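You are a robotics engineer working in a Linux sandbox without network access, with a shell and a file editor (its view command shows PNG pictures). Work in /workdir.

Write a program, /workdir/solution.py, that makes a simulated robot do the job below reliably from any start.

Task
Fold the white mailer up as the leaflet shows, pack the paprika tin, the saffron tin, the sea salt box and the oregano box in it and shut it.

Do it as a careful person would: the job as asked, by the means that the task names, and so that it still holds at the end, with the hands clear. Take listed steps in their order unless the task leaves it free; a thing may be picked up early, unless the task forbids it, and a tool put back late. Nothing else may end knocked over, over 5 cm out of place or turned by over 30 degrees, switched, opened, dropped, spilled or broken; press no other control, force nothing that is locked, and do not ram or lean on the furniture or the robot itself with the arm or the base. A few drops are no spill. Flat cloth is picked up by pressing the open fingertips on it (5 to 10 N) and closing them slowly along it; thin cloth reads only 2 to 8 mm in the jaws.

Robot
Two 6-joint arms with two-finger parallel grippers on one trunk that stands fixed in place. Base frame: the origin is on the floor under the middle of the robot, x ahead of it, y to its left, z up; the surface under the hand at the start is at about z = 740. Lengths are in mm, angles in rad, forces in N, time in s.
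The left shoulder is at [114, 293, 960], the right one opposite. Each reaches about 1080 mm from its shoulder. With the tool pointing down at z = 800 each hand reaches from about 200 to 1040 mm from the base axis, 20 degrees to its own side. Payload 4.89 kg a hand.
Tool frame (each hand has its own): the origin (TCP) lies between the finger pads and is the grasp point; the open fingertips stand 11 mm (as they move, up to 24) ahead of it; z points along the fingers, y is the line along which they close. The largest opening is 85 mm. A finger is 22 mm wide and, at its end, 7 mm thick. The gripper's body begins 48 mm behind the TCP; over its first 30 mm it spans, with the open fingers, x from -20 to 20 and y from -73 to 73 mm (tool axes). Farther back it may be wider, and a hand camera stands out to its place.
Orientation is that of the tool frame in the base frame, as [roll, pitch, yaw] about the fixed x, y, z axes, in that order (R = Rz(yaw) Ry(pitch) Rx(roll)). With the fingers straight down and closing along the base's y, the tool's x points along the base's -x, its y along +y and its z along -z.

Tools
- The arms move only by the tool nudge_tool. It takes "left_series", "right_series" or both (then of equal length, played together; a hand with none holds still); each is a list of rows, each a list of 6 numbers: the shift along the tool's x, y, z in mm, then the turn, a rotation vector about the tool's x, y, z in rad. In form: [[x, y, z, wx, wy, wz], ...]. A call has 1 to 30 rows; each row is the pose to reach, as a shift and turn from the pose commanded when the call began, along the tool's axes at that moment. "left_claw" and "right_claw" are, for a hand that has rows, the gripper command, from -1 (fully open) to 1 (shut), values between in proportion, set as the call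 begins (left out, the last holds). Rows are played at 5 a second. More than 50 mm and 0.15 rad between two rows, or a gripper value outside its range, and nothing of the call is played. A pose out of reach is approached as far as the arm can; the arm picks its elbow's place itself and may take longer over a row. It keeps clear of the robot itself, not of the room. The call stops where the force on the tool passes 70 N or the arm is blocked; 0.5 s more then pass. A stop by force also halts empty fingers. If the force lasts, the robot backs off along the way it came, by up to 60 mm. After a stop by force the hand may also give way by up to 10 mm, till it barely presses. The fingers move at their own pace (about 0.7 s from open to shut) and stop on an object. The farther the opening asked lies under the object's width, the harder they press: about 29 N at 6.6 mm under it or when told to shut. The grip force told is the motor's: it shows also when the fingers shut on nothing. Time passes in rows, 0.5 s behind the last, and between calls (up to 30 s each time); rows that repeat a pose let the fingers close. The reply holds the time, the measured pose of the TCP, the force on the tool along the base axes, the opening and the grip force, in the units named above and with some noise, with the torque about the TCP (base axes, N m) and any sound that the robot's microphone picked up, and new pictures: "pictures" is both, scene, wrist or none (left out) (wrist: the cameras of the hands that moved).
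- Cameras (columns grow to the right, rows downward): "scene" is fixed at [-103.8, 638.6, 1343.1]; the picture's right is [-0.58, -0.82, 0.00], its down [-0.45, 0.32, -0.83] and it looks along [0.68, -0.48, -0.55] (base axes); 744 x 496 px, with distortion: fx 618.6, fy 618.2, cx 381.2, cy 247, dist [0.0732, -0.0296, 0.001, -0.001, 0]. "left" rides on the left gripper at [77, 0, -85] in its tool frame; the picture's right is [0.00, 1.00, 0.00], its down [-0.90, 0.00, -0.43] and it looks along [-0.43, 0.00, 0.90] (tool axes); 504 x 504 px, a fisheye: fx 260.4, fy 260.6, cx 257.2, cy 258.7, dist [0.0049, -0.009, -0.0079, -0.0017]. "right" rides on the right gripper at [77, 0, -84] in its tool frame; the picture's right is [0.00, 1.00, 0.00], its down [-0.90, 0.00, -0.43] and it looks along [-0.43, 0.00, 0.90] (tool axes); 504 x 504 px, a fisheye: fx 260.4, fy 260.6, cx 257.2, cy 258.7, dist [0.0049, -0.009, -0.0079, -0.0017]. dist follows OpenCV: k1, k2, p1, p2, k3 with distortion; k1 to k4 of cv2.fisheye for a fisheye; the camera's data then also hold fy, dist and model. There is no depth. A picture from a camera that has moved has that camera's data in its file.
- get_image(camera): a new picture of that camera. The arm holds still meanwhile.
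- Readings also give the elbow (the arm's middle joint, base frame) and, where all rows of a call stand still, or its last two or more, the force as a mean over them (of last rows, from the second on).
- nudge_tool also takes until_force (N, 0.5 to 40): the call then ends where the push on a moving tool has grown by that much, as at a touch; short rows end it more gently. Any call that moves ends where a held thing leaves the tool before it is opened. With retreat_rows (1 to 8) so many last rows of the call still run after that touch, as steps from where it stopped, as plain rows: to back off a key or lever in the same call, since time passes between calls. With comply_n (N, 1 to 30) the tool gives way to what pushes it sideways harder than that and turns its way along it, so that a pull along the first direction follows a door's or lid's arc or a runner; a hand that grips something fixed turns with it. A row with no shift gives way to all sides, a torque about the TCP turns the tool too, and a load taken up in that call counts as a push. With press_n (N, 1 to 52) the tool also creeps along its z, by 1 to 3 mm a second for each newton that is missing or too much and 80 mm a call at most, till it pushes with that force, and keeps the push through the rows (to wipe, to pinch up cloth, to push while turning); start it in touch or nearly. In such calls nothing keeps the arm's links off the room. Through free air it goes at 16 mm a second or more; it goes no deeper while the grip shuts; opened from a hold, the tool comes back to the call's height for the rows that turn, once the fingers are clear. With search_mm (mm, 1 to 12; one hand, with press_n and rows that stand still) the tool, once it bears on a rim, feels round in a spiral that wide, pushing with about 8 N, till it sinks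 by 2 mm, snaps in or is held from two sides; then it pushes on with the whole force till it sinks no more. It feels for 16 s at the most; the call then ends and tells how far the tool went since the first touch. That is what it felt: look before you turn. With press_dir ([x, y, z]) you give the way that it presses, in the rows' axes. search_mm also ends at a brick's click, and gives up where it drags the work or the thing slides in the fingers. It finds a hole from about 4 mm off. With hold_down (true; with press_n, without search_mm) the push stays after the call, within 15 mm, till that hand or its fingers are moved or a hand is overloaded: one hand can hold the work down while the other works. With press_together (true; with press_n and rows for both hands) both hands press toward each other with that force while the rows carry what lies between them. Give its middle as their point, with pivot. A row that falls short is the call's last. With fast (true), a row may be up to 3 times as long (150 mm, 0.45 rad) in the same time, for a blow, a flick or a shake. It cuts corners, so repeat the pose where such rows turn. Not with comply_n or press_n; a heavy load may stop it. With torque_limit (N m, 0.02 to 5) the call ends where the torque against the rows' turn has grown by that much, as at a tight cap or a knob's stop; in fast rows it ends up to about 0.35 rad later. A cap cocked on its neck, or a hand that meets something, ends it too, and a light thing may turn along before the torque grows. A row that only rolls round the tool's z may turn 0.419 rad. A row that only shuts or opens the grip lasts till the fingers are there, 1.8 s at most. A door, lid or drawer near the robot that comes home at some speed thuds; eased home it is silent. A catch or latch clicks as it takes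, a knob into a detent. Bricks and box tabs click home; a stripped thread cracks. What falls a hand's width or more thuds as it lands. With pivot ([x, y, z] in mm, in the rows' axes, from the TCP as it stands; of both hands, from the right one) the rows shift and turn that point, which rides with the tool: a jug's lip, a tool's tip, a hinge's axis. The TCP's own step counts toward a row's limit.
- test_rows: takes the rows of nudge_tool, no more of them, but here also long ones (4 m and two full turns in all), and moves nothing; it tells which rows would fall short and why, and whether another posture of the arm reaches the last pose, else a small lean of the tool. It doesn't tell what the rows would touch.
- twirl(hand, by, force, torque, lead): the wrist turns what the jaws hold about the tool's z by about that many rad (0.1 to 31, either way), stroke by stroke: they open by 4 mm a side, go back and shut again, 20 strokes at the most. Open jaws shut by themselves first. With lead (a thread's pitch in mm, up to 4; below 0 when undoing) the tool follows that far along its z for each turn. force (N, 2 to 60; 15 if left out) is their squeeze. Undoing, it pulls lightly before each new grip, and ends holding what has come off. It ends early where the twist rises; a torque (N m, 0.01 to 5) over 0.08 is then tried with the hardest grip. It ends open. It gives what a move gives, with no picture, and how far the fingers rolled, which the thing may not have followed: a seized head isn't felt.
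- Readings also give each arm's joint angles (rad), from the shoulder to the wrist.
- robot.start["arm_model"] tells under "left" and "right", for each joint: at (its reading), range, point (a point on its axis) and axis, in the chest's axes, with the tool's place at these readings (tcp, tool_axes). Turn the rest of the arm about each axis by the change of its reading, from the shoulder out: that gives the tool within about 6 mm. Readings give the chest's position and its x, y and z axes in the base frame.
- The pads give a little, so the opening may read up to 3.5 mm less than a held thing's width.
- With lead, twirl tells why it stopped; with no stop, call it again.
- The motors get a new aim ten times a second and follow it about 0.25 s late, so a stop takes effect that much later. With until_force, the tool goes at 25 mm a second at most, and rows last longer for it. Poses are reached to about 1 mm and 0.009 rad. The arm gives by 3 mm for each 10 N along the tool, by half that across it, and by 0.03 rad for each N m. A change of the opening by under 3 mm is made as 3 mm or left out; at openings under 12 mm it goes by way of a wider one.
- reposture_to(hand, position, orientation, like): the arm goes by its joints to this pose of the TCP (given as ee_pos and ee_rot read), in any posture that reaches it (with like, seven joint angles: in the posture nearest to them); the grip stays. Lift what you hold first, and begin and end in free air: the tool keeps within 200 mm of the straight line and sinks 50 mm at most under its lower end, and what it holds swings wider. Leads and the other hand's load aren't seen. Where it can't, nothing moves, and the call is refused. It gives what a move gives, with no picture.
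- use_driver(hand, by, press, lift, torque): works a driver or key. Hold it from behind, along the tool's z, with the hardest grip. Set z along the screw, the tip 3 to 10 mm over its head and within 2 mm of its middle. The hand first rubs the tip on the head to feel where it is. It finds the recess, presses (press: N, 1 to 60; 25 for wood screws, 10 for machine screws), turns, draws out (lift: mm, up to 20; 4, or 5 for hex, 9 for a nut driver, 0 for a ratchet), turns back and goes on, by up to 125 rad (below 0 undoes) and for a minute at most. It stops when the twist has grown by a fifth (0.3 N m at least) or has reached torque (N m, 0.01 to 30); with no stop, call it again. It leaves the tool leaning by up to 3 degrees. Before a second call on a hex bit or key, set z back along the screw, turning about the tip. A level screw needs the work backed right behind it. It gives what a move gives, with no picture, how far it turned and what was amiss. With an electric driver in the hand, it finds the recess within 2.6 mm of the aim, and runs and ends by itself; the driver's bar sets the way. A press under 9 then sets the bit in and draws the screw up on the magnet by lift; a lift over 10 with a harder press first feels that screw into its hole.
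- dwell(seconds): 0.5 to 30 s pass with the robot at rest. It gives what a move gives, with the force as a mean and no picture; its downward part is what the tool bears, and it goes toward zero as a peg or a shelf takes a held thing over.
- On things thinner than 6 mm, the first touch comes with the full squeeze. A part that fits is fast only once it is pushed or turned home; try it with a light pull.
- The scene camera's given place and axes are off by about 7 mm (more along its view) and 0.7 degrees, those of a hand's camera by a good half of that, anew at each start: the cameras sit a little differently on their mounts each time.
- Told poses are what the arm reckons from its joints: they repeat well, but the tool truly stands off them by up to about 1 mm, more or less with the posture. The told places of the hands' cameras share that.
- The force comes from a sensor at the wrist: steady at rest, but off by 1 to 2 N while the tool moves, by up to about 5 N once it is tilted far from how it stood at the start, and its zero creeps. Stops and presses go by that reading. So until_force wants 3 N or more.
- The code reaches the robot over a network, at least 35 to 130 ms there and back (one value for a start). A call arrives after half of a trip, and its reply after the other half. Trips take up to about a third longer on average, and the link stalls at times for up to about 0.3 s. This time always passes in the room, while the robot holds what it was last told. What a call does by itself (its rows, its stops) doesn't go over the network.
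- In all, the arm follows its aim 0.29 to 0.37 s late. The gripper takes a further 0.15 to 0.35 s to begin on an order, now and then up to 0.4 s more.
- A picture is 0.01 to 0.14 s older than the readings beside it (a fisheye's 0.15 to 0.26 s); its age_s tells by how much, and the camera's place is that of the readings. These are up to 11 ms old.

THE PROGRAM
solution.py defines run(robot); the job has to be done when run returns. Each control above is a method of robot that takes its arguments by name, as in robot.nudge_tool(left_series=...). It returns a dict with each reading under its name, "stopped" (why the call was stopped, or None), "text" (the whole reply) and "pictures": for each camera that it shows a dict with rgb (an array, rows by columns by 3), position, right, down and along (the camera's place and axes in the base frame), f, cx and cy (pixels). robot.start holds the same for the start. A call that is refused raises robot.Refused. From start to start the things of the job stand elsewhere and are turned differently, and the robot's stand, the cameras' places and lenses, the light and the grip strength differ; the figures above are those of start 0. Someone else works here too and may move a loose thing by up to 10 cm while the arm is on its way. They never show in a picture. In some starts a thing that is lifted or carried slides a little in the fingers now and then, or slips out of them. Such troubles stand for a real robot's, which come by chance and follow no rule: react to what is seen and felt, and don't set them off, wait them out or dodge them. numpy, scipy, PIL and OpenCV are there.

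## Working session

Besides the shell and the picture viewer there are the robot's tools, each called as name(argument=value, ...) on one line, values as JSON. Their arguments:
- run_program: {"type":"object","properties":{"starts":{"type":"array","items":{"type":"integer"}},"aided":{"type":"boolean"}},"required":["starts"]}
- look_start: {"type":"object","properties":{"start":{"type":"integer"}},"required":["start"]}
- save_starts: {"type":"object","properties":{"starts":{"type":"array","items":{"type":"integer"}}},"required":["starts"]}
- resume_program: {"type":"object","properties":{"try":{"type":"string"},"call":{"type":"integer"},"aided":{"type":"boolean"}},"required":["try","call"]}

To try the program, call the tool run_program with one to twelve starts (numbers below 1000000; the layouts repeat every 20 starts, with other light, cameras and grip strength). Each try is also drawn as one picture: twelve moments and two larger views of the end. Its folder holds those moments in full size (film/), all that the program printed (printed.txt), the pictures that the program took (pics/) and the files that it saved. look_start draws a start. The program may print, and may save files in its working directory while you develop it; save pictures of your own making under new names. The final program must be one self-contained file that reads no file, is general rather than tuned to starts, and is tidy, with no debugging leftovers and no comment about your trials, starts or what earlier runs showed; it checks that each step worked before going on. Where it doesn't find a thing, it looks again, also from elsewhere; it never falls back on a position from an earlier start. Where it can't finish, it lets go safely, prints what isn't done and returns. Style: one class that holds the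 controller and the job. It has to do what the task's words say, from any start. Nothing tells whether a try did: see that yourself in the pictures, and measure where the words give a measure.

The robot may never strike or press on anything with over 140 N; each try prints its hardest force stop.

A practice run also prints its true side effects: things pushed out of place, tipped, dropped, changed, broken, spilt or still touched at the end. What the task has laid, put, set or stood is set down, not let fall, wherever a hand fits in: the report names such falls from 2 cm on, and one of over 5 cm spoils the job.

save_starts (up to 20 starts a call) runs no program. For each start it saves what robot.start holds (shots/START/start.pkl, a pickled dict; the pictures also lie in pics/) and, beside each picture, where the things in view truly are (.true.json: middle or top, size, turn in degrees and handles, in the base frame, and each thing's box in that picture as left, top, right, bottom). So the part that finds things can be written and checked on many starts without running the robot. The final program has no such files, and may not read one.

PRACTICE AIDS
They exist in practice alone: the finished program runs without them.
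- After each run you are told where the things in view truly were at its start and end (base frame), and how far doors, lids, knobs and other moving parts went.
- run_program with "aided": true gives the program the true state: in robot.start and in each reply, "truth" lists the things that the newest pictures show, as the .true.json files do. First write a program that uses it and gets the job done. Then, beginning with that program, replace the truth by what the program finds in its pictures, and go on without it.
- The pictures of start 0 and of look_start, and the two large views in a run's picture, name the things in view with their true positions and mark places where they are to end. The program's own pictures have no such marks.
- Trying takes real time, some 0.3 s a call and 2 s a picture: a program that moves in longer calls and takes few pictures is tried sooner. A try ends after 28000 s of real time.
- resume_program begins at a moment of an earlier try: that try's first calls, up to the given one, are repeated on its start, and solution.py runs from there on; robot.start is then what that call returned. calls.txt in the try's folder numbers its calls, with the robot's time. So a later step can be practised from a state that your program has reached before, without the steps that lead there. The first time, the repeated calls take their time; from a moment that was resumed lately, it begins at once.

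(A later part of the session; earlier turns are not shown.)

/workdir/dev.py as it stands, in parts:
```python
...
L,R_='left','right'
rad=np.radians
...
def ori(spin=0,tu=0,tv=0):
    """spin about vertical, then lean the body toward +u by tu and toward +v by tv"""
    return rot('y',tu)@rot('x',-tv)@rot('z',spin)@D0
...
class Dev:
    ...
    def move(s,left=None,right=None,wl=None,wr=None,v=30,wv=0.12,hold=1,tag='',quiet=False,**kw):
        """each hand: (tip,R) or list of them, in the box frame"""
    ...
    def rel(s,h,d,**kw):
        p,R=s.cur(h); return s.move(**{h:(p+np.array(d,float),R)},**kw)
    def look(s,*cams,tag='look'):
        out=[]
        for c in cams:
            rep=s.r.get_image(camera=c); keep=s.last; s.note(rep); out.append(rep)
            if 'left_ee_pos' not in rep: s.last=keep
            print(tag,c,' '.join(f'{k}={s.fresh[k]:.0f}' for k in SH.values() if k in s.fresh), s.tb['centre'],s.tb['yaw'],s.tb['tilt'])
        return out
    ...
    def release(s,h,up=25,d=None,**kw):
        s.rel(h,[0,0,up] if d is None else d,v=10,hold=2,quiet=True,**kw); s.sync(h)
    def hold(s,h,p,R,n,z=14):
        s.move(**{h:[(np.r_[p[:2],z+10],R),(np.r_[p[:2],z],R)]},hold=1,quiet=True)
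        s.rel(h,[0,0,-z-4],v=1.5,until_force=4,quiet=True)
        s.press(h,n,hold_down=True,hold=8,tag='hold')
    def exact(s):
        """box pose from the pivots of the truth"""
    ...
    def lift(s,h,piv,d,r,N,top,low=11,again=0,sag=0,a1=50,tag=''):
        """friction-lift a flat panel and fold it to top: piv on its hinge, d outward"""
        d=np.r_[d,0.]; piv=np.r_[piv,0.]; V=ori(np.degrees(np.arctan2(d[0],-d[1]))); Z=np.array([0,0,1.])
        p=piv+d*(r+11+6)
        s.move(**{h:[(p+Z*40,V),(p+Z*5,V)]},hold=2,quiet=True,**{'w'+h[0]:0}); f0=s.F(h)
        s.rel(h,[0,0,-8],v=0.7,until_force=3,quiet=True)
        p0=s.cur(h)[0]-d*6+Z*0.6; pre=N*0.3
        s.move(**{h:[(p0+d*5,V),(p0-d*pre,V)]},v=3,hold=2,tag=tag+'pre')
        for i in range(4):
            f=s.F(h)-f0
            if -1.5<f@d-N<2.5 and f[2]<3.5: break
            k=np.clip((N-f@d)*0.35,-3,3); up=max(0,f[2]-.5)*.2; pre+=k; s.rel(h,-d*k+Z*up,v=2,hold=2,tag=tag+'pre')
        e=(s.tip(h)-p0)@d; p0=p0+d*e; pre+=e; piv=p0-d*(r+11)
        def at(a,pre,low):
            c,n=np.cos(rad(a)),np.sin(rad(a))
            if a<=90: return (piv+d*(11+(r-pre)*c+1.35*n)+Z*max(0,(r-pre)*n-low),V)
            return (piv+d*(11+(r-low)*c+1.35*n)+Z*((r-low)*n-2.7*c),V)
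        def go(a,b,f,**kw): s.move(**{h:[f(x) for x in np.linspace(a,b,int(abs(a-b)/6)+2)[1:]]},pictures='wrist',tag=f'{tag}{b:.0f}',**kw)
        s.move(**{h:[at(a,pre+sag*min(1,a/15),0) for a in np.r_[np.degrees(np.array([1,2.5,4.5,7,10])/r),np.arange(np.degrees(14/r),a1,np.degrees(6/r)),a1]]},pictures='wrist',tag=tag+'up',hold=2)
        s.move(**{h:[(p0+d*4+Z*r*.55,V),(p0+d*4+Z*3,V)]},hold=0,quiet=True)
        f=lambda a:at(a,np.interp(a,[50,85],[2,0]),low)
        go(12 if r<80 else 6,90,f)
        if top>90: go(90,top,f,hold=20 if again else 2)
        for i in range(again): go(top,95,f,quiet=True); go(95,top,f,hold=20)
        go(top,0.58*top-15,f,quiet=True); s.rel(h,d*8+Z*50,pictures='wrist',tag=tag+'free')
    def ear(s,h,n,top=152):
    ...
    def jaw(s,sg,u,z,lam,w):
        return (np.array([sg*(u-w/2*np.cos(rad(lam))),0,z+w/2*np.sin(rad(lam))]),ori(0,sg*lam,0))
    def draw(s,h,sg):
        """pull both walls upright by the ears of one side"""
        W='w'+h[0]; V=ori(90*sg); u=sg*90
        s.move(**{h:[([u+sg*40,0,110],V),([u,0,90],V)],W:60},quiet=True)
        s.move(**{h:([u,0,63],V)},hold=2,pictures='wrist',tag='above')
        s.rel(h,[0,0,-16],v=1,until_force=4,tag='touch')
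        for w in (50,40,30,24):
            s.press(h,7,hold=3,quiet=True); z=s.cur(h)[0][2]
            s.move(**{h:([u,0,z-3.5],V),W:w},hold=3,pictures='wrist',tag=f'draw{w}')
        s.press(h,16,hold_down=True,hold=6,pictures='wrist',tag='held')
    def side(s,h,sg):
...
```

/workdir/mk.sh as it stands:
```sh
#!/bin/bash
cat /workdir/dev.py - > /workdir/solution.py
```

```bash
cd /workdir && cat cam.py && cat fit0.py && cat mont.py && ls runs && cat runs/021_start13/calls.txt | tail -70
```

```text
import json,cv2,numpy as np
def load(path):
    c=json.load(open(path[:-4]+'.json')); c={k:(np.array(v) if isinstance(v,list) else v) for k,v in c.items()}
    c['rgb']=cv2.imread(path)[:,:,::-1].copy(); return c
def project(c,P):
    P=np.asarray(P,float); d=P-c['position']
    x,y,z=d@c['right'],d@c['down'],d@c['along']; k=c['dist']
    if c['model']=='fisheye':
        r=np.hypot(x,y)+1e-9; t=np.arctan2(r,z); t2=t*t
        s=t*(1+t2*(k[0]+t2*(k[1]+t2*(k[2]+t2*k[3]))))/r
        s=np.where(t<1.25,s,1e3)
        a,b=x*s,y*s
    else:
        x,y=x/z,y/z; r2=x*x+y*y; s=1+r2*(k[0]+r2*(k[1]+r2*k[4]))
        a=x*s+2*k[2]*x*y+k[3]*(r2+2*x*x); b=y*s+k[2]*(r2+2*y*y)+2*k[3]*x*y
    return np.stack([c['cx']+c['f']*a,c['cy']+c['fy']*b],-1)
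def plane(c,o,eu,ev,ur,vr,res):
    U,V=np.meshgrid(np.arange(ur[0],ur[1],res),np.arange(vr[1],vr[0],-res))
    P=np.array(o)+U[...,None]*np.array(eu)+V[...,None]*np.array(ev)
    uv=project(c,P).astype(np.float32)
    return cv2.remap(c['rgb'],uv[...,0],uv[...,1],cv2.INTER_CUBIC)
from cam import *
import glob
from scipy.optimize import least_squares
from scipy.spatial.transform import Rotation as Rot
from scipy.ndimage import map_coordinates, gaussian_filter
fs=sorted(glob.glob('runs/014_start15/pics/*_right.png'))[1:]
cs=[load(f) for f in fs]
G=[gaussian_filter(c['rgb'][...,2].astype(float),0.6) for c in cs]
# straight segments of the right half
segs={'front':((14,-103.5),(82,-103.5)),'feT':((88,-102),(107,-101)),'feC':((111,-100),(131,-88)),'feE':((133,-85),(133,-60)),'oF':((135,-52.5),(140,-52.5)),
'iF':((146,-48.5),(197,-45.5)),'iE1':((199.6,-43),(199.6,-14)),'iE2':((199.6,14),(199.6,43)),'iB':((197,45.5),(146,48.5)),'oB':((140,52.5),(135,52.5)),
'beE':((133,60),(133,85)),'beC':((131,88),(111,100)),'beT':((107,101),(97,101.5)),'wE':((124,155),(124,183)),'wT':((122,186),(81,198)),'tS':((73,208),(73,230)),'tE':((50,250),(5,250))}
N=list(segs); S0=np.array([segs[n] for n in N],float)
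d=S0[:,1]-S0[:,0]; nr=np.stack([d[:,1],-d[:,0]],1); nr/=np.linalg.norm(nr,axis=1)[:,None]
def pts(x):
    S=S0+x[9:].reshape(-1,2,1)*nr[:,None]
    P=[];Nn=[]
    for s,n in zip(S,nr):
        k=max(3,int(np.linalg.norm(S0[len(P)//2][1]-S0[len(P)//2][0])/2.5)); t=np.linspace(0,1,k)[:,None]; p=s[0]+(s[1]-s[0])*t
        for m in (1,-1): P.append(p*[m,1]); Nn.append(np.tile(n*[m,1],(k,1)))
    return np.vstack(P),np.vstack(Nn),S
def cor(c,x):
    R=np.column_stack([c['right'],c['down'],c['along']]); R2=R@Rot.from_rotvec(x[3:6]/200).as_matrix()
    return dict(c,position=c['position']+R@x[6:9],right=R2[:,0],down=R2[:,1],along=R2[:,2])
def W(x,P):
    a=np.radians(x[2]); return np.c_[x[0]+P[:,0]*np.cos(a)-P[:,1]*np.sin(a),x[1]+P[:,0]*np.sin(a)+P[:,1]*np.cos(a),np.full(len(P),742.7)]
x=np.zeros(9+2*len(N)); x[:3]=459,-85,-86
for it,rng in enumerate((16,10,6,4,3,3)):
    P,Nn,S=pts(x); obs=[]
    for c,g in zip(cs,G):
        k=cor(c,x); a=project(k,W(x,P)); T=Nn[:,::-1]*[1,-1]; t=project(k,W(x,P+T*.5))-a; b=project(k,W(x,P+Nn*.5))-a
        n=t[:,::-1]*[1,-1]; n/=np.linalg.norm(n,axis=1)[:,None]; n*=np.sign((n*b).sum(1))[:,None]
        o=np.arange(-rng,rng+.01,.25); q=a[:,None]+n[:,None]*o[None,:,None]
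        f=lambda q: map_coordinates(g,[q[...,1],q[...,0]],order=1)
        gr=f(q-n[:,None]*.7)-f(q+n[:,None]*.7); j=gr.argmax(1); e=q[np.arange(len(a)),j]
        out=map_coordinates(c['rgb'][...,0].astype(float),(e+n*4).T[::-1],order=1)
        ok=(np.hypot(*(a-252).T)<235)&(gr.max(1)>25)&(j>0)&(j<len(o)-1)&(out>45)
        obs.append((ok,e[ok],n[ok]))
    def res(x):
        P=W(x,pts(x)[0]); return np.concatenate([((project(cor(c,x),P[ok])-e)*n).sum(1) for c,(ok,e,n) in zip(cs,obs)]+[x[9:]*(3 if it<2 else .05),[(x[9]+x[10])*5]])
    r=least_squares(res,x,loss='soft_l1',f_scale=.5); x=r.x
    print(it,np.round(x[:9],2),np.median(abs(r.fun)),len(r.fun))
for n,s in zip(N,pts(x)[2]): print(n,np.round(s,1).tolist())
a=np.radians(x[2]); eu=np.array([np.cos(a),np.sin(a),0]); ev=np.array([-np.sin(a),np.cos(a),0])
ims=[]
for i,vr in ((9,(-110,110)),(6,(60,260))):
    im=plane(cor(cs[i],x),[x[0],x[1],742.7],eu,ev,(0,210),vr,0.25).copy()
    for u in range(0,210,10): cv2.line(im,(u*4,0),(u*4,900),(0,160,160),1); cv2.putText(im,str(u),(u*4,12),0,0.4,(0,0,255))
    for v in range(vr[0],vr[1],10): cv2.line(im,(0,(vr[1]-v)*4),(900,(vr[1]-v)*4),(0,160,160),1); cv2.putText(im,str(v),(2,(vr[1]-v)*4),0,0.4,(0,0,255))
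    ims.append(cv2.copyMakeBorder(im,0,880-im.shape[0],0,0,0))
cv2.imwrite('v/a.png',np.hstack(ims)[:,:,::-1])
import sys,cv2,numpy as np,glob,os
# usage: mont.py out cols scale files...
out,cols,sc=sys.argv[1],int(sys.argv[2]),float(sys.argv[3]); fs=sys.argv[4:]
ims=[]
for f in fs:
    im=cv2.imread(f); im=cv2.resize(im,None,fx=sc,fy=sc,interpolation=cv2.INTER_CUBIC if sc>1 else cv2.INTER_AREA)
    cv2.putText(im,os.path.basename(f),(3,14),0,0.45,(0,255,255),1); ims.append(im)
H=max(i.shape[0] for i in ims);W=max(i.shape[1] for i in ims)
rows=(len(ims)+cols-1)//cols
M=np.zeros((rows*H,cols*W,3),np.uint8)
for k,i in enumerate(ims): M[k//cols*H:k//cols*H+i.shape[0],k%cols*W:k%cols*W+i.shape[1]]=i
cv2.imwrite(out,M)
002_start0
003_start5
004_start5
005_start5
006_start5
007_start5
008_start5
009_start5
010_start5
011_start5
012_start5
013_start5
014_start15
015_start9
016_start13
017_start13
018_start13
019_start13
020_start13
021_start13
022_start13
023_start13
024_start13
1 3.5 s nudge_tool
2 5.1 s nudge_tool
3 7.2 s nudge_tool
4 9.7 s nudge_tool
5 11.7 s nudge_tool
6 14.5 s nudge_tool
7 16.3 s nudge_tool
8 17.8 s nudge_tool
9 19.0 s nudge_tool
10 20.2 s nudge_tool
11 23.1 s nudge_tool
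12 24.3 s nudge_tool
13 27.9 s nudge_tool
14 34.1 s nudge_tool
15 36.5 s nudge_tool
16 42.6 s nudge_tool
17 45.8 s nudge_tool
18 47.9 s nudge_tool
19 51.5 s nudge_tool
20 53.6 s nudge_tool
21 56.0 s nudge_tool
22 57.9 s nudge_tool
23 59.1 s nudge_tool
24 62.0 s nudge_tool
25 63.0 s nudge_tool
26 66.6 s nudge_tool
27 69.1 s nudge_tool
28 72.3 s nudge_tool
29 73.6 s nudge_tool
30 75.4 s nudge_tool
31 77.2 s nudge_tool
32 79.9 s nudge_tool
33 82.4 s nudge_tool
34 86.0 s nudge_tool
35 87.8 s nudge_tool
36 90.1 s nudge_tool
37 96.7 s nudge_tool
38 102.2 s nudge_tool
39 104.4 s nudge_tool
40 110.4 s nudge_tool
41 113.3 s nudge_tool
42 116.2 s nudge_tool
43 117.7 s nudge_tool
44 119.5 s nudge_tool
45 123.1 s nudge_tool
46 124.6 s nudge_tool
47 126.8 s nudge_tool
48 129.2 s nudge_tool
49 133.2 s nudge_tool
50 138.7 s nudge_tool
51 141.7 s nudge_tool
52 144.2 s nudge_tool
53 149.6 s nudge_tool
54 152.7 s nudge_tool
55 156.3 s nudge_tool
56 158.4 s nudge_tool
57 161.0 s nudge_tool
58 162.8 s nudge_tool
59 164.0 s nudge_tool
60 165.3 s nudge_tool
61 167.7 s nudge_tool
62 169.2 s nudge_tool
63 173.0 s nudge_tool
64 175.6 s nudge_tool
65 176.9 s nudge_tool
66 176.9 s get_image
67 177.0 s get_image
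```

```bash
cd /workdir && sed -n '/^def run/,$p' solution.py; cat runs/024_start13/printed.txt | tail -30; ls v | head -50
```

```text
def run(robot):
    s=Dev(robot); s.exact(); h=R_; V=ori(90); r=111
    s.move(right=[([222,0,40],V),([222,0,5],V)],hold=2,quiet=True)
    s.rel(h,[0,0,-8],v=0.7,until_force=3,tag='table')
    s.rel(h,[0,0,.6],hold=2,tag='up')
    s.rel(h,[-12,0,0],v=3,hold=2,tag='pre',pictures='wrist'); p=s.cur(h)[0]
    at=lambda z:(p+[r*(np.cos(z/r)-1),0,r*np.sin(z/r)],V)
    for zs in ((1,2.5,4.5),(7,10),(14,),(20,),(26,),(32,38),(44,50),(56,62,68)):
        s.move(right=[at(z) for z in zs],hold=2,tag='step',pictures='wrist')
   box [557.1  10.2] -80.3 10
table   (l -1,-3,29) R 221.9,0.5,-0.0 F -0.6,-0.3,0.8 w0 STOP:stopped in row 10 (right hand): the force on the tool changed by as much as was asked; the | F=75 B=70 lid=-29 box=557,10,-80,0
up      (l -1,-3,29) R 221.9,0.1,0.4 F -0.0,0.2,-0.0 w0 | F=75 B=70 lid=-29 box=557,10,-80,0
pre     (l -1,-3,29) R 212.9,0.3,0.5 F 8.2,-0.5,1.0 w0 | F=75 B=70 RBe=78 box=557,10,-80,0
step    (l -1,-3,29) R 212.6,0.3,4.7 F 8.7,-1.0,0.3 w0 | Ri=2 Rt=2 F=75 B=70 RBe=78 box=557,10,-80,0
step    (l -1,-3,29) R 211.8,0.6,10.3 F 7.9,-1.3,0.5 w0 | Ri=4 Rt=5 Ro=1 F=75 B=70 RBe=78 box=557,10,-80,0
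step    (l -1,-3,29) R 211.3,0.7,14.6 F 6.5,-0.4,0.2 w0 | Ri=5 Rt=5 Ro=2 F=75 B=70 RBe=78 box=557,10,-80,0
step    (l -1,-2,29) R 210.1,1.0,20.6 F 5.8,-1.8,0.6 w0 | Ri=7 Rt=7 Ro=3 F=75 B=70 RBe=78 box=557,10,-80,0
step    (l -1,-2,29) R 208.5,0.9,26.7 F 5.1,-1.5,0.8 w0 | Ri=8 Rt=9 Ro=5 F=75 B=70 RBe=78 box=558,10,-80,0
step    (l -2,-2,29) R 204.7,0.8,38.1 F 3.6,0.4,0.8 w0 | Ri=10 Rt=10 Ro=10 F=75 B=70 RBe=78 box=558,10,-80,0
step    (l -1,-2,29) R 199.0,0.2,48.8 F 0.4,-0.7,-0.1 w0 | Ri=-1 Rt=-1 Ro=1 F=75 B=70 RBe=78 box=558,10,-80,0
step    (l -1,-2,29) R 189.7,0.6,64.1 F 0.4,-0.2,-0.3 w0 | Ri=-1 Rt=-1 Ro=1 F=75 B=70 RBe=78 box=558,10,-80,0
a.png
b.png
scenes0.png
scenes1.png
scenes2.png
```

View /workdir/start0/pics/000_scene.png

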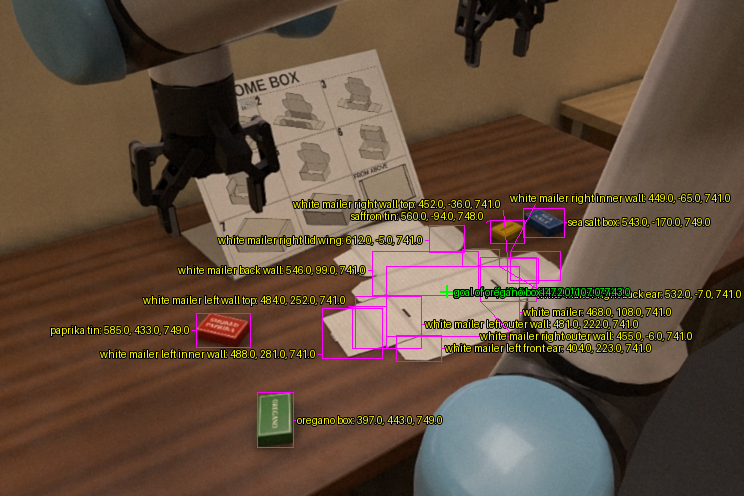

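```bash
cd /workdir && ./mk.sh <<'EOF'
def run(robot):
    s=Dev(robot); s.exact()
    s.lift(R_,(88.3,0),(1,0),114,7,92,sag=4,tag='R')
    s.release(L,40); s.move(left=([-170,-40,200],ori(-90)),quiet=True); s.exact()
    s.move(right=([100,-4,190],ori(90,18,0)),quiet=True)
    s.move(right=([35,-4,90],ori(90,18,0)),quiet=True)
    s.hold(R_,(35,-4),ori(90,18,0),30)
    s.ear(L,'LBe'); s.ear(L,'LFe')
    s.lift(L,(-88.3,0),(-1,0),114,7,92,sag=4,tag='L')
    s.look('scene')
EOF
```

```text
(no output)
```

resume_program(try="021_start13", call=55, aided=true)

```text
start 13: the program ran to its end; ended at 243 s after 33 calls; force stops 0; side effects: kit box is still touched; picture: runs/025_start13/film.png
truly, at the start (base frame, mm): white mailer middle [554.0, 11.0, 741.0], turned -80.0 degrees; paprika tin middle [562.0, 277.0, 749.0], turned 56.0 degrees; white mailer inside top [558.0, 12.0, 743.0], turned -80.0 degrees; saffron tin middle [785.0, -158.0, 748.0], turned -69.0 degrees; sea salt box middle [536.0, -345.0, 749.0], turned -167.0 degrees; oregano box middle [537.0, 426.0, 749.0], turned -129.0 degrees; white mailer left inner wall middle [524.0, 183.0, 741.0], turned to -0.0 degrees (shut 90.0, open 0.0); white mailer left wall top middle [529.0, 154.0, 741.0], turned to -0.0 degrees (shut 90.0, open 0.0); white mailer right inner wall middle [585.0, -160.0, 741.0], turned to -0.0 degrees (shut 90.0, open 0.0); white mailer right wall top middle [580.0, -131.0, 741.0], turned to -0.0 degrees (shut 90.0, open 0.0); white mailer left outer wall middle [534.0, 125.0, 741.0], turned to -0.0 degrees (shut 90.0, open 0.0); white mailer left back ear middle [611.0, 130.0, 741.0], turned to 0.0 degrees (shut 90.0, open 0.0); white mailer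 right back ear middle [648.0, -81.0, 741.0], turned to 0.0 degrees (shut 90.0, open 0.0); white mailer right outer wall middle [574.0, -102.0, 741.0], turned to -0.0 degrees (shut 90.0, open 0.0); white mailer right lid wing middle [724.0, -56.0, 741.0], turned to 0.0 degrees (shut 90.0, open 0.0); white mailer left front ear middle [460.0, 104.0, 741.0], turned to -0.0 degrees (shut 90.0, open 0.0)
truly, at the end (base frame, mm): white mailer middle [558.0, 11.0, 741.0], turned -80.0 degrees; paprika tin middle [562.0, 277.0, 749.0], turned 56.0 degrees; saffron tin middle [785.0, -158.0, 748.0], turned -69.0 degrees; sea salt box middle [536.0, -345.0, 749.0], turned -167.0 degrees; oregano box middle [537.0, 426.0, 749.0], turned -129.0 degrees; white mailer right front ear middle [537.0, -83.0, 771.0], turned to 79.9 degrees (shut 90.0, open 0.0); white mailer right back ear middle [612.0, -71.0, 772.0], turned to 77.7 degrees (shut 90.0, open 0.0); white mailer front wall middle [501.0, 1.0, 767.0], turned to 75.3 degrees (shut 90.0, open 0.0); white mailer back wall middle [618.0, 21.0, 767.0], turned to 70.3 degrees (shut 90.0, open 0.0); white mailer right outer wall middle [578.0, -103.0, 742.0], turned to 0.3 degrees (shut 90.0, open 0.0); white mailer right wall top middle [583.0, -132.0, 742.0], turned to 1.4 degrees (shut 90.0, open 0.0); white mailer lid middle [663.0, 29.0, 825.0], turned to -28.5 degrees (shut 90.0, open 0.0); white mailer left inner wall middle [528.0, 182.0, 743.0], turned to -0.7 degrees (shut 90.0, open 0.0); white mailer right inner wall middle [588.0, -161.0, 742.0], turned to -1.5 degrees (shut 90.0, open 0.0); white mailer right lid wing middle [680.0, -66.0, 825.0], turned to 0.0 degrees (shut 90.0, open 0.0); white mailer left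 front ear middle [507.0, 92.0, 771.0], turned to 78.9 degrees (shut 90.0, open 0.0)
truly, parts that move: white mailer left inner wall turns from 90 (shut) to 0 (open) degrees: -0 at the start, -0.7 to -0 on the way, -0.7 at the end; white mailer left wall top turns from 90 (shut) to 0 (open) degrees: -0 at the start, -0 to 2.5 on the way, 2.5 at the end; white mailer right inner wall turns from 90 (shut) to 0 (open) degrees: -0 at the start, -1.6 to -0 on the way, -1.5 at the end; white mailer right wall top turns from 90 (shut) to 0 (open) degrees: -0 at the start, -0 to 1.4 on the way, 1.4 at the end; white mailer left outer wall turns from 90 (shut) to 0 (open) degrees: -0 at the start, -0 to 0.3 on the way, 0.3 at the end; white mailer left back ear turns from 90 (shut) to 0 (open) degrees: 0 at the start, 0 to 144.3 on the way, 80 at the end; white mailer right back ear turns from 90 (shut) to 0 (open) degrees: 0 at the start, 0 to 77.8 on the way, 77.7 at the end; white mailer right outer wall turns from 90 (shut) to 0 (open) degrees: -0 at the start, -0 to 0.3 on the way, 0.3 at the end
   box [557.1  10.2] -80.3 10
Rpre    (l -1,-3,29) R 212.9,0.4,0.6 F 5.6,0.7,-0.3 w0 | F=75 B=70 RBe=78 box=557,10,-80,0
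Rup     (l -1,-3,29) R 169.4,0.6,83.3 F 0.1,-0.0,-0.6 w0 | Ri=-2 Rt=1 F=75 B=70 RFe=80 RBe=78 box=557,10,-80,0
R90     (l -1,-2,29) R 100.0,0.9,103.1 F 0.2,-0.0,-0.5 w0 | F=75 B=70 RFe=80 RBe=78 box=557,10,-80,0
R92     (l -1,-2,29) R 96.7,1.2,103.4 F 0.1,-0.0,-0.7 w0 | F=75 B=70 RFe=80 RBe=78 box=557,10,-80,0
Rfree   (l 0,-2,30) R 195.8,1.1,108.6 F 0.3,-0.6,-0.6 w0 | Ri=-2 F=75 B=70 lid=-29 RFe=80 box=558,10,-80,0
   box [556.9  10.8] -80.3 5
hold    R 35.0,-2.7,5.2 F 0.7,-7.2,26.2 w0 | Ri=-2 Rt=1 F=75 B=70 lid=-29 RFe=80 RBe=78 box=557,11,-80,0
LBe     L -55.3,23.4,18.8 F 1.7,0.1,1.2 w0 (r 1,-5,28) | Rt=1 F=75 B=70 RFe=80 LBe=144 RBe=78 box=557,11,-80,0
LBefree L -147.9,34.7,68.3 F 2.8,0.7,0.9 w0 (r -0,-4,30) | F=75 B=70 RFe=80 LBe=80 RBe=78 box=557,11,-80,0
LFe     L -55.7,-19.7,18.9 F 0.8,1.5,0.5 w0 (r -0,-4,30) | Rt=1 F=76 B=70 LFe=145 RFe=80 RBe=78 box=558,11,-80,0
LFefree L -147.0,-32.9,68.4 F 2.2,1.0,0.4 w0 (r -0,-3,30) | Rt=1 F=75 B=70 LFe=79 RFe=80 RBe=78 box=558,11,-80,0
Lpre    L -212.9,1.2,0.7 F -4.4,0.2,0.4 w0 (r -0,-3,30) | Rt=1 F=75 B=70 LFe=79 RFe=80 RBe=78 box=558,11,-80,0
Lpre    L -212.9,1.2,0.5 F -6.9,0.3,1.4 w0 (r -0,-3,30) | Rt=1 F=75 B=70 LFe=79 RFe=80 RBe=78 box=558,11,-80,0
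Lup     L -169.5,1.0,82.7 F -0.3,-0.0,0.0 w0 (r 0,-3,30) | Li=-1 Lt=2 Rt=1 F=75 B=70 LFe=79 RFe=80 LBe=80 RBe=78 box=558,11,-80,0
L90     L -99.6,0.5,103.2 F -0.6,-0.2,0.1 w0 (r -0,-2,30) | Rt=1 F=75 B=70 LFe=79 RFe=80 LBe=80 RBe=78 box=558,11,-80,0
L92     L -96.0,0.2,102.5 F -0.3,-0.0,0.1 w0 (r 0,-3,30) | Rt=1 F=75 B=70 LFe=79 RFe=80 LBe=80 RBe=78 box=558,11,-80,0
Lfree   L -195.4,0.7,108.7 F 0.3,-0.2,0.3 w0 (r 0,-2,30) | Li=-1 Ri=-2 Rt=1 F=75 B=70 lid=-28 RFe=80 RBe=78 box=558,11,-80,0
look scene Li=-1 Ri=-2 Rt=1 Ro=0 F=75 lid=-28 LFe=79 RFe=80 LBe=80 RBe=78 Rw=0 [558.0, 11.0, 741.0] -80.0 0
```

```bash
cd /workdir && grep -h "Ri=" runs/019_start13/printed.txt runs/020_start13/printed.txt | sed 's/ F=.*//; s/box=.*//' | cut -c1-150 | head -50; grep -h "" runs/023_start13/printed.txt | cut -c1-160 | head -20
```

```text
I50     (l -1,-3,30) R 192.7,1.5,43.6 F 3.4,0.4,1.5 w0 | Ri=32 Rt=20
I90     (l -1,-3,30) R 157.2,1.3,47.2 F 2.6,0.9,1.0 w0 | Ri=67 Rt=19 Ro=7
I155    (l -1,-2,30) R 113.6,1.5,23.3 F 1.6,0.5,1.3 w0 | Ri=141 Rt=17 Ro=2
Ifree   (l -0,-2,30) R 183.9,1.1,92.6 F -0.0,0.2,-1.0 w0 | Ri=74 Rt=8
look scene Lt=0 Lo=0 Ri=74 Rt=8
look left Lt=0 Lo=0 Ri=74 Rt=8
down    (l -0,-2,30) R 118.1,-0.2,11.6 F -0.4,-0.2,-0.1 w85 | Ri=74 Rt=8
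pre     (l -0,-2,30) R 106.9,0.1,11.8 F 5.7,-1.5,0.2 w86 | Ri=80 Rt=8
pre     (l -1,-2,30) R 106.3,0.3,11.7 F 8.9,-1.3,0.5 w86 | Ri=90 Rt=10
o20     (l -1,-2,30) R 102.1,0.1,32.7 F 5.4,-1.0,0.5 w86 | Ri=90 Rt=11 Ro=18
o45     (l -1,-2,30) R 91.6,0.6,61.7 F 3.4,-0.5,1.7 w86 | Ri=86 Rt=11 Ro=42
o79     (l -0,-2,30) R 71.1,0.3,81.1 F 0.0,-1.4,1.0 w85 | Ri=74 Rt=8 Ro=77
w60     (l -0,-2,30) R 70.7,0.1,68.8 F -0.3,-1.5,-0.4 w61 | Ri=74 Rt=8 Ro=86
w44     (l -0,-2,30) R 76.2,-0.1,62.7 F -1.1,-1.8,-0.9 w45 | Ri=74 Rt=8 Ro=86
roll1   (l -0,-1,30) R 68.7,0.4,43.8 F 0.8,-0.0,1.2 w45 | Ri=96 Rt=10 Ro=88
roll2   (l 0,-1,30) R 67.6,-0.5,25.7 F -2.2,1.3,0.1 w45 | Ri=117 Rt=13 Ro=88
w34     R 71.2,-1.0,22.6 F 0.9,-0.8,3.1 w36 STOP:stopped in row 2 (left hand): the force on the tool passed its limit at 70 N (the readings | Lo=1 Ri=
w25     R 77.3,0.2,23.6 F 2.5,-0.2,0.4 w31 | Ri=121 Rt=23 Ro=90
w18     (l 1,0,4) R 80.7,0.4,23.6 F 1.6,-0.6,1.2 w28 | Ri=119 Rt=29 Ro=90
w13     (l 2,1,4) R 82.7,0.4,23.7 F -0.1,-0.8,1.0 w27 | Ri=117 Rt=32 Ro=90
w9      (l 3,1,4) R 84.4,0.6,23.6 F -2.1,-0.4,0.6 w27 | Ri=116 Rt=34 Ro=90
open    (l 3,0,4) R 84.6,0.6,23.6 F -1.0,-0.2,0.7 w27 | Ri=116 Rt=34 Ro=90
        R 84.8,0.5,92.8 F -0.1,0.0,-0.6 w16 STOP:stopped in row 4 (right hand): the held thing left the tool; the commanded pose is now the | Lo=1 Ri=
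   box [557.1  10.2] -80.3 10
table   (l -1,-3,29) R 221.9,0.5,-0.0 F -0.6,-0.3,0.8 w0 STOP:stopped in row 10 (right hand): the force on the tool changed by as much as was asked; the | F=75 
up      (l -1,-3,29) R 221.9,0.1,0.4 F -0.0,0.2,-0.0 w0 | F=75 B=70 lid=-29 box=557,10,-80,0
pre     (l -1,-3,29) R 212.9,0.5,0.6 F 7.5,-2.1,1.2 w0 | F=75 B=70 RBe=78 box=557,10,-80,0
step    (l -1,-3,29) R 212.8,0.5,1.1 F 7.2,0.5,0.7 w0 | F=75 B=70 RBe=78 box=557,10,-80,0
step    (l -1,-3,29) R 212.9,0.7,2.4 F 7.2,-0.1,0.3 w0 | Ro=1 F=75 B=70 RBe=78 box=557,10,-80,0
step    (l -1,-3,29) R 212.6,0.6,3.3 F 7.2,-0.2,0.2 w0 | Ri=0 Rt=1 Ro=1 F=75 B=70 RBe=78 box=557,10,-80,0
step    (l -1,-3,29) R 212.8,0.6,4.9 F 7.0,-0.2,0.0 w0 | Ri=1 Rt=1 Ro=1 F=75 B=70 RBe=78 box=557,10,-80,0
step    (l -1,-2,29) R 212.7,0.6,5.4 F 7.2,-0.1,-0.1 w0 | Ri=1 Rt=1 Ro=1 F=75 B=70 RBe=78 box=557,10,-80,0
step    (l -2,-2,29) R 212.4,0.6,6.5 F 7.2,0.3,0.1 w0 | Ri=2 Rt=2 Ro=1 F=75 B=70 RBe=78 box=557,10,-80,0
step    (l -2,-2,29) R 212.3,0.5,7.4 F 6.9,0.2,0.3 w0 | Ri=2 Rt=2 Ro=1 F=75 B=70 RBe=78 box=557,10,-80,0
```

```bash
cd /workdir && python - <<'EOF'
import re
t=open('dev.py').read()
t=t.replace("""        s.move(**{h:[(p0+d*4+Z*r*.55,V),(p0+d*4+Z*3,V)]},hold=0,quiet=True)
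""","""        if top is None: s.rel(h,d*28,v=6,pictures='wrist',tag=tag+'rest'); return
        s.move(**{h:[(p0+d*4+Z*r*.55,V),(p0+d*4+Z*3,V)]},hold=0,quiet=True)
""")
t=t.replace("""    def draw(s,h,sg):""","""    def chain(s,h,sg,a1=44):
        W='w'+h[0]; J=lambda *a: s.jaw(sg,*a)
        s.lift(h,(sg*144.6,0),(sg,0),57.7,8,None,a1=a1,tag='c')
        s.move(**{h:[J(222,40,50,44),J(212,6.5,50,44)],W:44},quiet=True)
        s.move(**{h:J(186,6.5,50,44)},v=5,pictures='wrist',tag='under')
        at=lambda o:J(88.3+97.5*np.cos(rad(o)),1.35+97.5*np.sin(rad(o)),50,44)
        for a,b in ((5,30),(30,60),(60,100)): s.move(**{h:[at(o) for o in np.linspace(a,b,6)]},pictures='wrist',tag=f'o{b}',hold=8 if b>90 else 1)
        s.move(**{h:[at(o) for o in np.linspace(100,55,5)]+[J(215,90,50,44)]},pictures='wrist',tag='free')
    def draw(s,h,sg):""")
open('dev.py','w').write(t)
EOF
./mk.sh <<'EOF'
def run(robot):
    s=Dev(robot); s.exact()
    s.chain(R_,1)
    s.release(L,40); s.move(left=([-170,-40,200],ori(-90)),quiet=True); s.exact()
    s.move(right=([100,-4,190],ori(90,18,0)),wr=0,quiet=True)
    s.move(right=([35,-4,90],ori(90,18,0)),quiet=True)
    s.hold(R_,(35,-4),ori(90,18,0),30)
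    s.ear(L,'LBe'); s.ear(L,'LFe')
    s.chain(L,-1,38)
    s.look('scene')
EOF
```

```text
(no output)
```

resume_program(try="021_start13", call=55, aided=true)

```text
start 13: the program ran to its end; ended at 259 s after 38 calls; force stops 0; side effects: kit box is still touched; picture: runs/026_start13/film.png
truly, at the start (base frame, mm): white mailer middle [554.0, 11.0, 741.0], turned -80.0 degrees; paprika tin middle [562.0, 277.0, 749.0], turned 56.0 degrees; white mailer inside top [558.0, 12.0, 743.0], turned -80.0 degrees; saffron tin middle [785.0, -158.0, 748.0], turned -69.0 degrees; sea salt box middle [536.0, -345.0, 749.0], turned -167.0 degrees; oregano box middle [537.0, 426.0, 749.0], turned -129.0 degrees; white mailer left inner wall middle [524.0, 183.0, 741.0], turned to -0.0 degrees (shut 90.0, open 0.0); white mailer left wall top middle [529.0, 154.0, 741.0], turned to -0.0 degrees (shut 90.0, open 0.0); white mailer right inner wall middle [585.0, -160.0, 741.0], turned to -0.0 degrees (shut 90.0, open 0.0); white mailer right wall top middle [580.0, -131.0, 741.0], turned to -0.0 degrees (shut 90.0, open 0.0); white mailer left outer wall middle [534.0, 125.0, 741.0], turned to -0.0 degrees (shut 90.0, open 0.0); white mailer left back ear middle [611.0, 130.0, 741.0], turned to 0.0 degrees (shut 90.0, open 0.0); white mailer right back ear middle [648.0, -81.0, 741.0], turned to 0.0 degrees (shut 90.0, open 0.0); white mailer right outer wall middle [574.0, -102.0, 741.0], turned to -0.0 degrees (shut 90.0, open 0.0); white mailer right lid wing middle [724.0, -56.0, 741.0], turned to 0.0 degrees (shut 90.0, open 0.0); white mailer left front ear middle [460.0, 104.0, 741.0], turned to -0.0 degrees (shut 90.0, open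 0.0)
truly, at the end (base frame, mm): white mailer middle [559.0, 9.0, 741.0], turned -80.0 degrees; paprika tin middle [563.0, 277.0, 749.0], turned 56.0 degrees; white mailer inside top [563.0, 10.0, 743.0], turned -80.0 degrees; saffron tin middle [785.0, -158.0, 748.0], turned -69.0 degrees; sea salt box middle [536.0, -345.0, 749.0], turned -167.0 degrees; white mailer right front ear middle [538.0, -85.0, 772.0], turned to 79.8 degrees (shut 90.0, open 0.0); white mailer right back ear middle [614.0, -72.0, 773.0], turned to 77.6 degrees (shut 90.0, open 0.0); white mailer right outer wall middle [578.0, -97.0, 760.0], turned to 43.2 degrees (shut 90.0, open 0.0); white mailer front wall middle [502.0, -1.0, 767.0], turned to 74.5 degrees (shut 90.0, open 0.0); white mailer back wall middle [619.0, 19.0, 767.0], turned to 69.9 degrees (shut 90.0, open 0.0); white mailer right wall top middle [581.0, -118.0, 780.0], turned to 4.0 degrees (shut 90.0, open 0.0); white mailer left inner wall middle [535.0, 151.0, 806.0], turned to 7.4 degrees (shut 90.0, open 0.0); white mailer right inner wall middle [584.0, -134.0, 804.0], turned to 10.4 degrees (shut 90.0, open 0.0); white mailer left wall top middle [537.0, 135.0, 782.0], turned to 3.6 degrees (shut 90.0, open 0.0); white mailer lid middle [665.0, 27.0, 824.0], turned to -28.5 degrees (shut 90.0, open 0.0); white mailer left front ear middle [508.0, 90.0, 772.0], turned to 79.6 degrees (shut 90.0, open 0.0)
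truly, parts that move: white mailer left inner wall turns from 90 (shut) to 0 (open) degrees: -0 at the start, -0 to 21.3 on the way, 7.4 at the end; white mailer left wall top turns from 90 (shut) to 0 (open) degrees: -0 at the start, -0 to 16.1 on the way, 3.6 at the end; white mailer right inner wall turns from 90 (shut) to 0 (open) degrees: -0 at the start, -0 to 27.4 on the way, 10.4 at the end; white mailer right wall top turns from 90 (shut) to 0 (open) degrees: -0 at the start, -0 to 16.7 on the way, 4 at the end; white mailer left outer wall turns from 90 (shut) to 0 (open) degrees: -0 at the start, -0 to 89.3 on the way, 89.3 at the end; white mailer left back ear turns from 90 (shut) to 0 (open) degrees: 0 at the start, 0 to 143.9 on the way, 79.2 at the end; white mailer right back ear turns from 90 (shut) to 0 (open) degrees: 0 at the start, 0 to 88.7 on the way, 77.6 at the end; white mailer right outer wall turns from 90 (shut) to 0 (open) degrees: -0 at the start, -0 to 88.3 on the way, 43.2 at the end
 Ri=9 Rt=2 F=75 B=70 lid=-29 box=557,10,-80,0
under   (l -1,-2,29) R 172.0,0.5,23.1 F -1.0,-1.5,0.1 w44 | Ri=11 Rt=4 Ro=1 F=75 B=70 RBe=78 box=557,10,-80,0
o30     (l -1,-2,29) R 158.5,0.6,66.6 F -1.7,-1.1,-0.5 w44 | Ri=16 Rt=9 Ro=19 F=75 B=70 RBe=78 box=557,10,-80,0
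o60     (l -1,-2,29) R 123.4,0.4,102.6 F -0.7,-0.8,-0.4 w44 | Ri=18 Rt=11 Ro=47 F=75 B=70 RBe=78 box=557,10,-80,0
o100    (l -1,-2,28) R 57.3,1.3,114.4 F -0.3,-0.9,0.6 w44 | Ri=18 Rt=10 Ro=88 F=75 B=69 RFe=89 RBe=89 box=558,10,-80,0
free    (l 1,-2,30) R 200.6,0.4,106.4 F -1.5,-1.2,-0.1 w44 | Ri=11 Rt=4 F=75 B=69 lid=-29 box=558,10,-80,0
   box [556.6  10.9] -80.4 5
hold    R 35.2,-3.2,5.5 F 0.1,-7.9,26.2 w0 | Ri=10 Rt=4 Ro=43 F=75 B=69 lid=-29 RFe=80 RBe=78 box=557,11,-80,0
LBe     L -55.4,23.0,18.9 F 1.8,-0.1,1.1 w0 (r -0,-7,29) | Rt=4 Ro=43 F=75 B=71 RFe=80 LBe=144 RBe=78 box=557,11,-80,0
LBefree L -148.3,33.9,68.4 F 2.8,0.7,0.5 w0 (r -0,-6,28) | Rt=4 Ro=43 F=75 B=71 RFe=80 LBe=79 RBe=78 box=557,11,-80,0
LFe     L -56.1,-20.5,18.8 F 0.6,1.3,0.6 w0 (r -0,-6,29) | Rt=4 Ro=43 F=76 B=71 LFe=146 RFe=80 LBe=79 RBe=78 box=558,11,-80,0
LFefree L -147.5,-33.3,68.4 F 2.2,0.9,0.4 w0 (r -1,-5,31) | Rt=4 Ro=43 F=75 B=71 LFe=80 RFe=80 RBe=78 box=558,11,-80,0
cpre    L -212.9,0.3,0.4 F -3.8,-0.4,1.2 w0 (r -1,-5,31) | Ri=10 Rt=4 Ro=43 F=75 B=71 RFe=80 RBe=78 box=558,11,-80,0
cpre    L -212.8,0.5,0.5 F -8.2,-1.4,0.1 w0 (r -1,-4,31) | Ri=10 Rt=4 Ro=43 F=75 B=71 RFe=80 RBe=78 box=558,11,-80,0
cup     L -201.5,0.8,35.1 F -7.2,-0.7,2.7 w0 (r -0,-4,30) | Li=21 Lt=16 Ri=10 Rt=4 Ro=43 F=75 B=71 RFe=80 RBe=78 box=558,11,-80,0
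crest   L -227.3,0.9,34.5 F 0.3,-0.1,-0.2 w0 (r -1,-4,31) | Li=6 Lt=2 Ri=10 Rt=4 Ro=43 F=75 B=71 RFe=80 RBe=78 box=558,11,-80,0
under   L -171.4,-0.3,23.2 F 3.0,1.5,0.9 w44 (r 3,-4,30) | Li=8 Lt=4 Lo=2 Rt=4 Ro=43 F=75 B=71 LFe=80 RFe=80 RBe=78 box=559,9,-80,0
o30     L -158.8,-0.2,67.1 F 2.6,1.0,-0.5 w45 (r 4,-4,30) | Li=13 Lt=10 Lo=20 Rt=4 Ro=43 F=75 B=71 LFe=80 RFe=80 RBe=78 box=559,9,-80,0
o60     L -122.7,0.0,102.6 F 1.9,2.0,0.7 w45 (r 3,-3,30) | Li=14 Lt=11 Lo=48 Rt=4 Ro=43 F=75 B=71 LFe=80 RFe=80 RBe=78 box=559,9,-80,0
o100    L -57.3,-0.3,114.1 F 2.4,1.5,1.9 w44 (r 3,-3,30) | Li=13 Lt=10 Lo=89 Rt=4 Ro=43 F=74 B=70 LFe=89 RFe=80 RBe=78 box=559,9,-80,0
free    L -200.5,-0.4,106.8 F 3.8,1.4,0.8 w44 (r 3,-3,30) | Li=7 Lt=4 Ri=10 Rt=4 Ro=43 F=74 B=70 lid=-28 RFe=80 RBe=78 box=559,9,-80,0
look scene Li=7 Lt=4 Ri=10 Rt=4 Ro=43 F=74 B=70 lid=-28 LFe=80 RFe=80 RBe=78 [559.0, 9.0, 741.0] -80.0 0
```

```bash
cd /workdir && tail -2 runs/026_start13/calls.txt && ./mk.sh <<'EOF'
def run(robot):
    s=Dev(robot); s.exact()
    s.release(R_,70); s.move(right=([190,-4,170],ori(90,18,0)),quiet=True)
    s.move(left=([-170,0,150],ori(-90)),quiet=True); s.exact()
    s.draw(L,-1)
    s.side(R_,1)
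    s.look('scene')
EOF
sed -i 's/for w in (50,40,30,24):/for w in (50,40,30):/' dev.py solution.py
```

```text
92 258.6 s nudge_tool
93 258.6 s get_image
```

resume_program(try="026_start13", call=93, aided=true)

```text
start 13: the program ran to its end; ended at 313 s after 31 calls; force stops 0; side effects: kit box right side is still touched; kit box right inner is still touched; kit box left front ear is still touched; kit box left back ear is still touched; picture: runs/027_start13/film.png
truly, at the start (base frame, mm): white mailer middle [554.0, 11.0, 741.0], turned -80.0 degrees; paprika tin middle [562.0, 277.0, 749.0], turned 56.0 degrees; white mailer inside top [558.0, 12.0, 743.0], turned -80.0 degrees; saffron tin middle [785.0, -158.0, 748.0], turned -69.0 degrees; sea salt box middle [536.0, -345.0, 749.0], turned -167.0 degrees; oregano box middle [537.0, 426.0, 749.0], turned -129.0 degrees; white mailer left inner wall middle [524.0, 183.0, 741.0], turned to -0.0 degrees (shut 90.0, open 0.0); white mailer left wall top middle [529.0, 154.0, 741.0], turned to -0.0 degrees (shut 90.0, open 0.0); white mailer right inner wall middle [585.0, -160.0, 741.0], turned to -0.0 degrees (shut 90.0, open 0.0); white mailer right wall top middle [580.0, -131.0, 741.0], turned to -0.0 degrees (shut 90.0, open 0.0); white mailer left outer wall middle [534.0, 125.0, 741.0], turned to -0.0 degrees (shut 90.0, open 0.0); white mailer left back ear middle [611.0, 130.0, 741.0], turned to 0.0 degrees (shut 90.0, open 0.0); white mailer right back ear middle [648.0, -81.0, 741.0], turned to 0.0 degrees (shut 90.0, open 0.0); white mailer right outer wall middle [574.0, -102.0, 741.0], turned to -0.0 degrees (shut 90.0, open 0.0); white mailer right lid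 wing middle [724.0, -56.0, 741.0], turned to 0.0 degrees (shut 90.0, open 0.0); white mailer left front ear middle [460.0, 104.0, 741.0], turned to -0.0 degrees (shut 90.0, open 0.0)
truly, at the end (base frame, mm): white mailer middle [558.0, 9.0, 742.0], turned -80.0 degrees; paprika tin middle [563.0, 277.0, 749.0], turned 56.0 degrees; white mailer inside top [562.0, 10.0, 744.0], turned -80.0 degrees; saffron tin middle [785.0, -158.0, 748.0], turned -69.0 degrees; sea salt box middle [536.0, -345.0, 749.0], turned -167.0 degrees; oregano box middle [537.0, 426.0, 749.0], turned -129.0 degrees; white mailer right wall top middle [572.0, -74.0, 797.0], turned to 68.4 degrees (shut 90.0, open 0.0); white mailer right inner wall middle [572.0, -71.0, 773.0], turned to 110.7 degrees (shut 90.0, open 0.0); white mailer right outer wall middle [573.0, -78.0, 770.0], turned to 90.0 degrees (shut 90.0, open 0.0); white mailer right back ear middle [601.0, -70.0, 767.0], turned to 89.5 degrees (shut 90.0, open 0.0); white mailer right front ear middle [544.0, -79.0, 767.0], turned to 89.5 degrees (shut 90.0, open 0.0); white mailer left back ear middle [572.0, 101.0, 766.0], turned to 80.4 degrees (shut 90.0, open 0.0); white mailer left front ear middle [515.0, 91.0, 766.0], turned to 81.9 degrees (shut 90.0, open 0.0); white mailer left outer wall middle [539.0, 122.0, 745.0], turned to 8.9 degrees (shut 90.0, open 0.0); white mailer left wall top middle [534.0, 151.0, 750.0], turned to 3.4 degrees (shut 90.0, open 0.0); white mailer left lid wing middle [614.0, 117.0, 840.0], turned to -0.0 degrees (shut 90.0, open 0.0)
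truly, parts that move: white mailer left inner wall turns from 90 (shut) to 0 (open) degrees: -0 at the start, -0 to 21.3 on the way, 7.3 at the end; white mailer left wall top turns from 90 (shut) to 0 (open) degrees: -0 at the start, -0 to 16.1 on the way, 3.4 at the end; white mailer right inner wall turns from 90 (shut) to 0 (open) degrees: -0 at the start, -0 to 110.7 on the way, 110.7 at the end; white mailer right wall top turns from 90 (shut) to 0 (open) degrees: -0 at the start, -0 to 68.7 on the way, 68.4 at the end; white mailer left outer wall turns from 90 (shut) to 0 (open) degrees: -0 at the start, -0 to 89.3 on the way, 8.9 at the end; white mailer left back ear turns from 90 (shut) to 0 (open) degrees: 0 at the start, 0 to 143.9 on the way, 80.4 at the end; white mailer right back ear turns from 90 (shut) to 0 (open) degrees: 0 at the start, 0 to 90 on the way, 89.5 at the end; white mailer right outer wall turns from 90 (shut) to 0 (open) degrees: -0 at the start, -0 to 90.5 on the way, 90 at the end
   box [559.5   7.2] -80.0 10
   box [558.2   9.2] -80.1 7
above   L -90.3,0.1,63.0 F 0.1,0.2,0.1 w60 | Li=7 Lt=4 Lo=45 Ri=10 F=74 B=70 lid=-28 LFe=80 LBe=79 box=558,9,-80,0
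touch   L -90.1,-0.0,52.7 F -0.1,0.2,1.6 w61 STOP:stopped in row 15 (left hand): the force on the tool changed by as much as was asked; the  | Li=7 Lt=4 Lo=45 Ri=10 F=74 B=70 lid=-28 LFe=80 LBe=79 box=558,9,-80,0
draw50  L -90.0,0.8,48.9 F -0.2,-0.2,7.2 w51 | Li=7 Lt=4 Lo=45 Ri=10 F=84 B=78 lid=-28 LFe=80 LBe=79 box=558,9,-80,0
draw40  L -89.6,0.2,46.2 F -0.5,-0.7,9.0 w41 | Li=7 Lt=4 Lo=35 Ri=10 F=88 B=85 lid=-28 LFe=81 LBe=80 box=558,9,-80,0
draw30  L -89.7,-0.1,43.5 F -0.2,0.3,8.5 w31 | Li=7 Lt=3 Lo=32 Ri=10 F=88 B=88 lid=-28 LFe=82 LBe=80 box=558,9,-80,0
held    L -89.8,0.7,41.2 F -0.7,0.2,13.2 w33 | Li=7 Lt=3 Lo=18 Ri=10 F=91 B=90 lid=-28 LFe=82 LBe=80 box=558,9,-80,0
o90     (l -1,-0,16) R 102.1,0.9,67.4 F -1.0,-1.5,0.5 w44 | Lo=1 Ri=12 Rt=6 Ro=84 LFe=82 RFe=89 LBe=80 RBe=89 box=558,9,-80,0
roll60  (l -3,0,15) R 79.3,1.0,66.1 F 1.1,-1.3,0.7 w44 | Lo=1 Ri=22 Rt=16 Ro=90 LFe=82 RFe=90 LBe=80 RBe=90 box=558,9,-80,1
roll45  (l -0,0,15) R 75.1,0.8,62.6 F 1.2,-0.3,1.0 w44 | Lo=1 Ri=25 Rt=30 Ro=90 LFe=82 RFe=90 LBe=80 RBe=90 box=558,9,-80,0
roll30  (l -1,-0,16) R 71.4,1.0,54.6 F 0.6,-0.4,2.6 w44 | Lo=1 Ri=23 Rt=54 Ro=90 LFe=82 RFe=90 LBe=80 RBe=90 box=558,9,-80,0
roll15  (l 1,0,17) R 68.6,1.2,42.6 F 1.1,-0.8,4.2 w45 | Lt=3 Lo=7 Ri=40 Rt=66 Ro=90 LFe=82 RFe=90 LBe=80 RBe=90 box=558,9,-80,0
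roll2   (l 0,0,17) R 67.3,0.7,27.2 F 0.4,-0.9,1.8 w44 | Lt=3 Lo=9 Ri=62 Rt=67 Ro=90 B=92 LFe=82 RFe=90 LBe=80 RBe=90 box=558,9,-80,0
w34     (l 0,0,17) R 72.4,0.8,25.6 F -0.1,0.2,0.3 w35 | Lt=3 Lo=9 Ri=72 Rt=68 Ro=90 B=92 LFe=82 RFe=90 LBe=80 RBe=90 box=558,9,-80,0
w25     (l 0,0,16) R 76.9,0.9,25.6 F 1.1,-0.2,0.4 w26 | Lt=3 Lo=9 Ri=82 Rt=69 Ro=89 LFe=82 RFe=89 LBe=80 RBe=89 box=558,9,-80,0
w18     (l -1,0,16) R 80.5,0.6,25.9 F 1.2,0.5,0.4 w19 | Lt=3 Lo=9 Ri=94 Rt=68 Ro=89 LFe=82 RFe=89 LBe=80 RBe=89 box=559,9,-80,0
w13     (l -0,0,16) R 83.3,0.1,25.3 F -1.5,1.0,0.1 w14 | Lt=3 Lo=9 Ri=104 Rt=68 Ro=89 LFe=82 RFe=89 LBe=80 RBe=89 box=558,9,-80,1
w9      (l 0,0,16) R 84.9,0.1,24.5 F -0.8,0.5,0.0 w10 | Lt=3 Lo=9 Ri=111 Rt=68 Ro=90 LFe=82 RFe=90 LBe=80 RBe=90 box=558,9,-80,1
look scene Lt=3 Lo=9 Ri=111 Rt=68 Ro=90 LFe=82 RFe=90 LBe=80 RBe=90 Lw=-0 [558.0, 9.0, 742.0] -80.0 1
```

```bash
cd /workdir && ls runs/027_start13/pics | grep png | tail -8; f=$(ls runs/027_start13/pics/*_right.png | tail -7 | sed -n '1p;3p;7p'); python mont.py v/a.png 2 1 $f $(ls runs/027_start13/pics/*_scene.png | tail -1); tail -2 runs/027_start13/calls.txt
```

```text
146_right.png
147_right.png
149_right.png
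151_right.png
154_right.png
156_right.png
158_right.png
159_scene.png
123 313.2 s nudge_tool
124 313.2 s get_image
```

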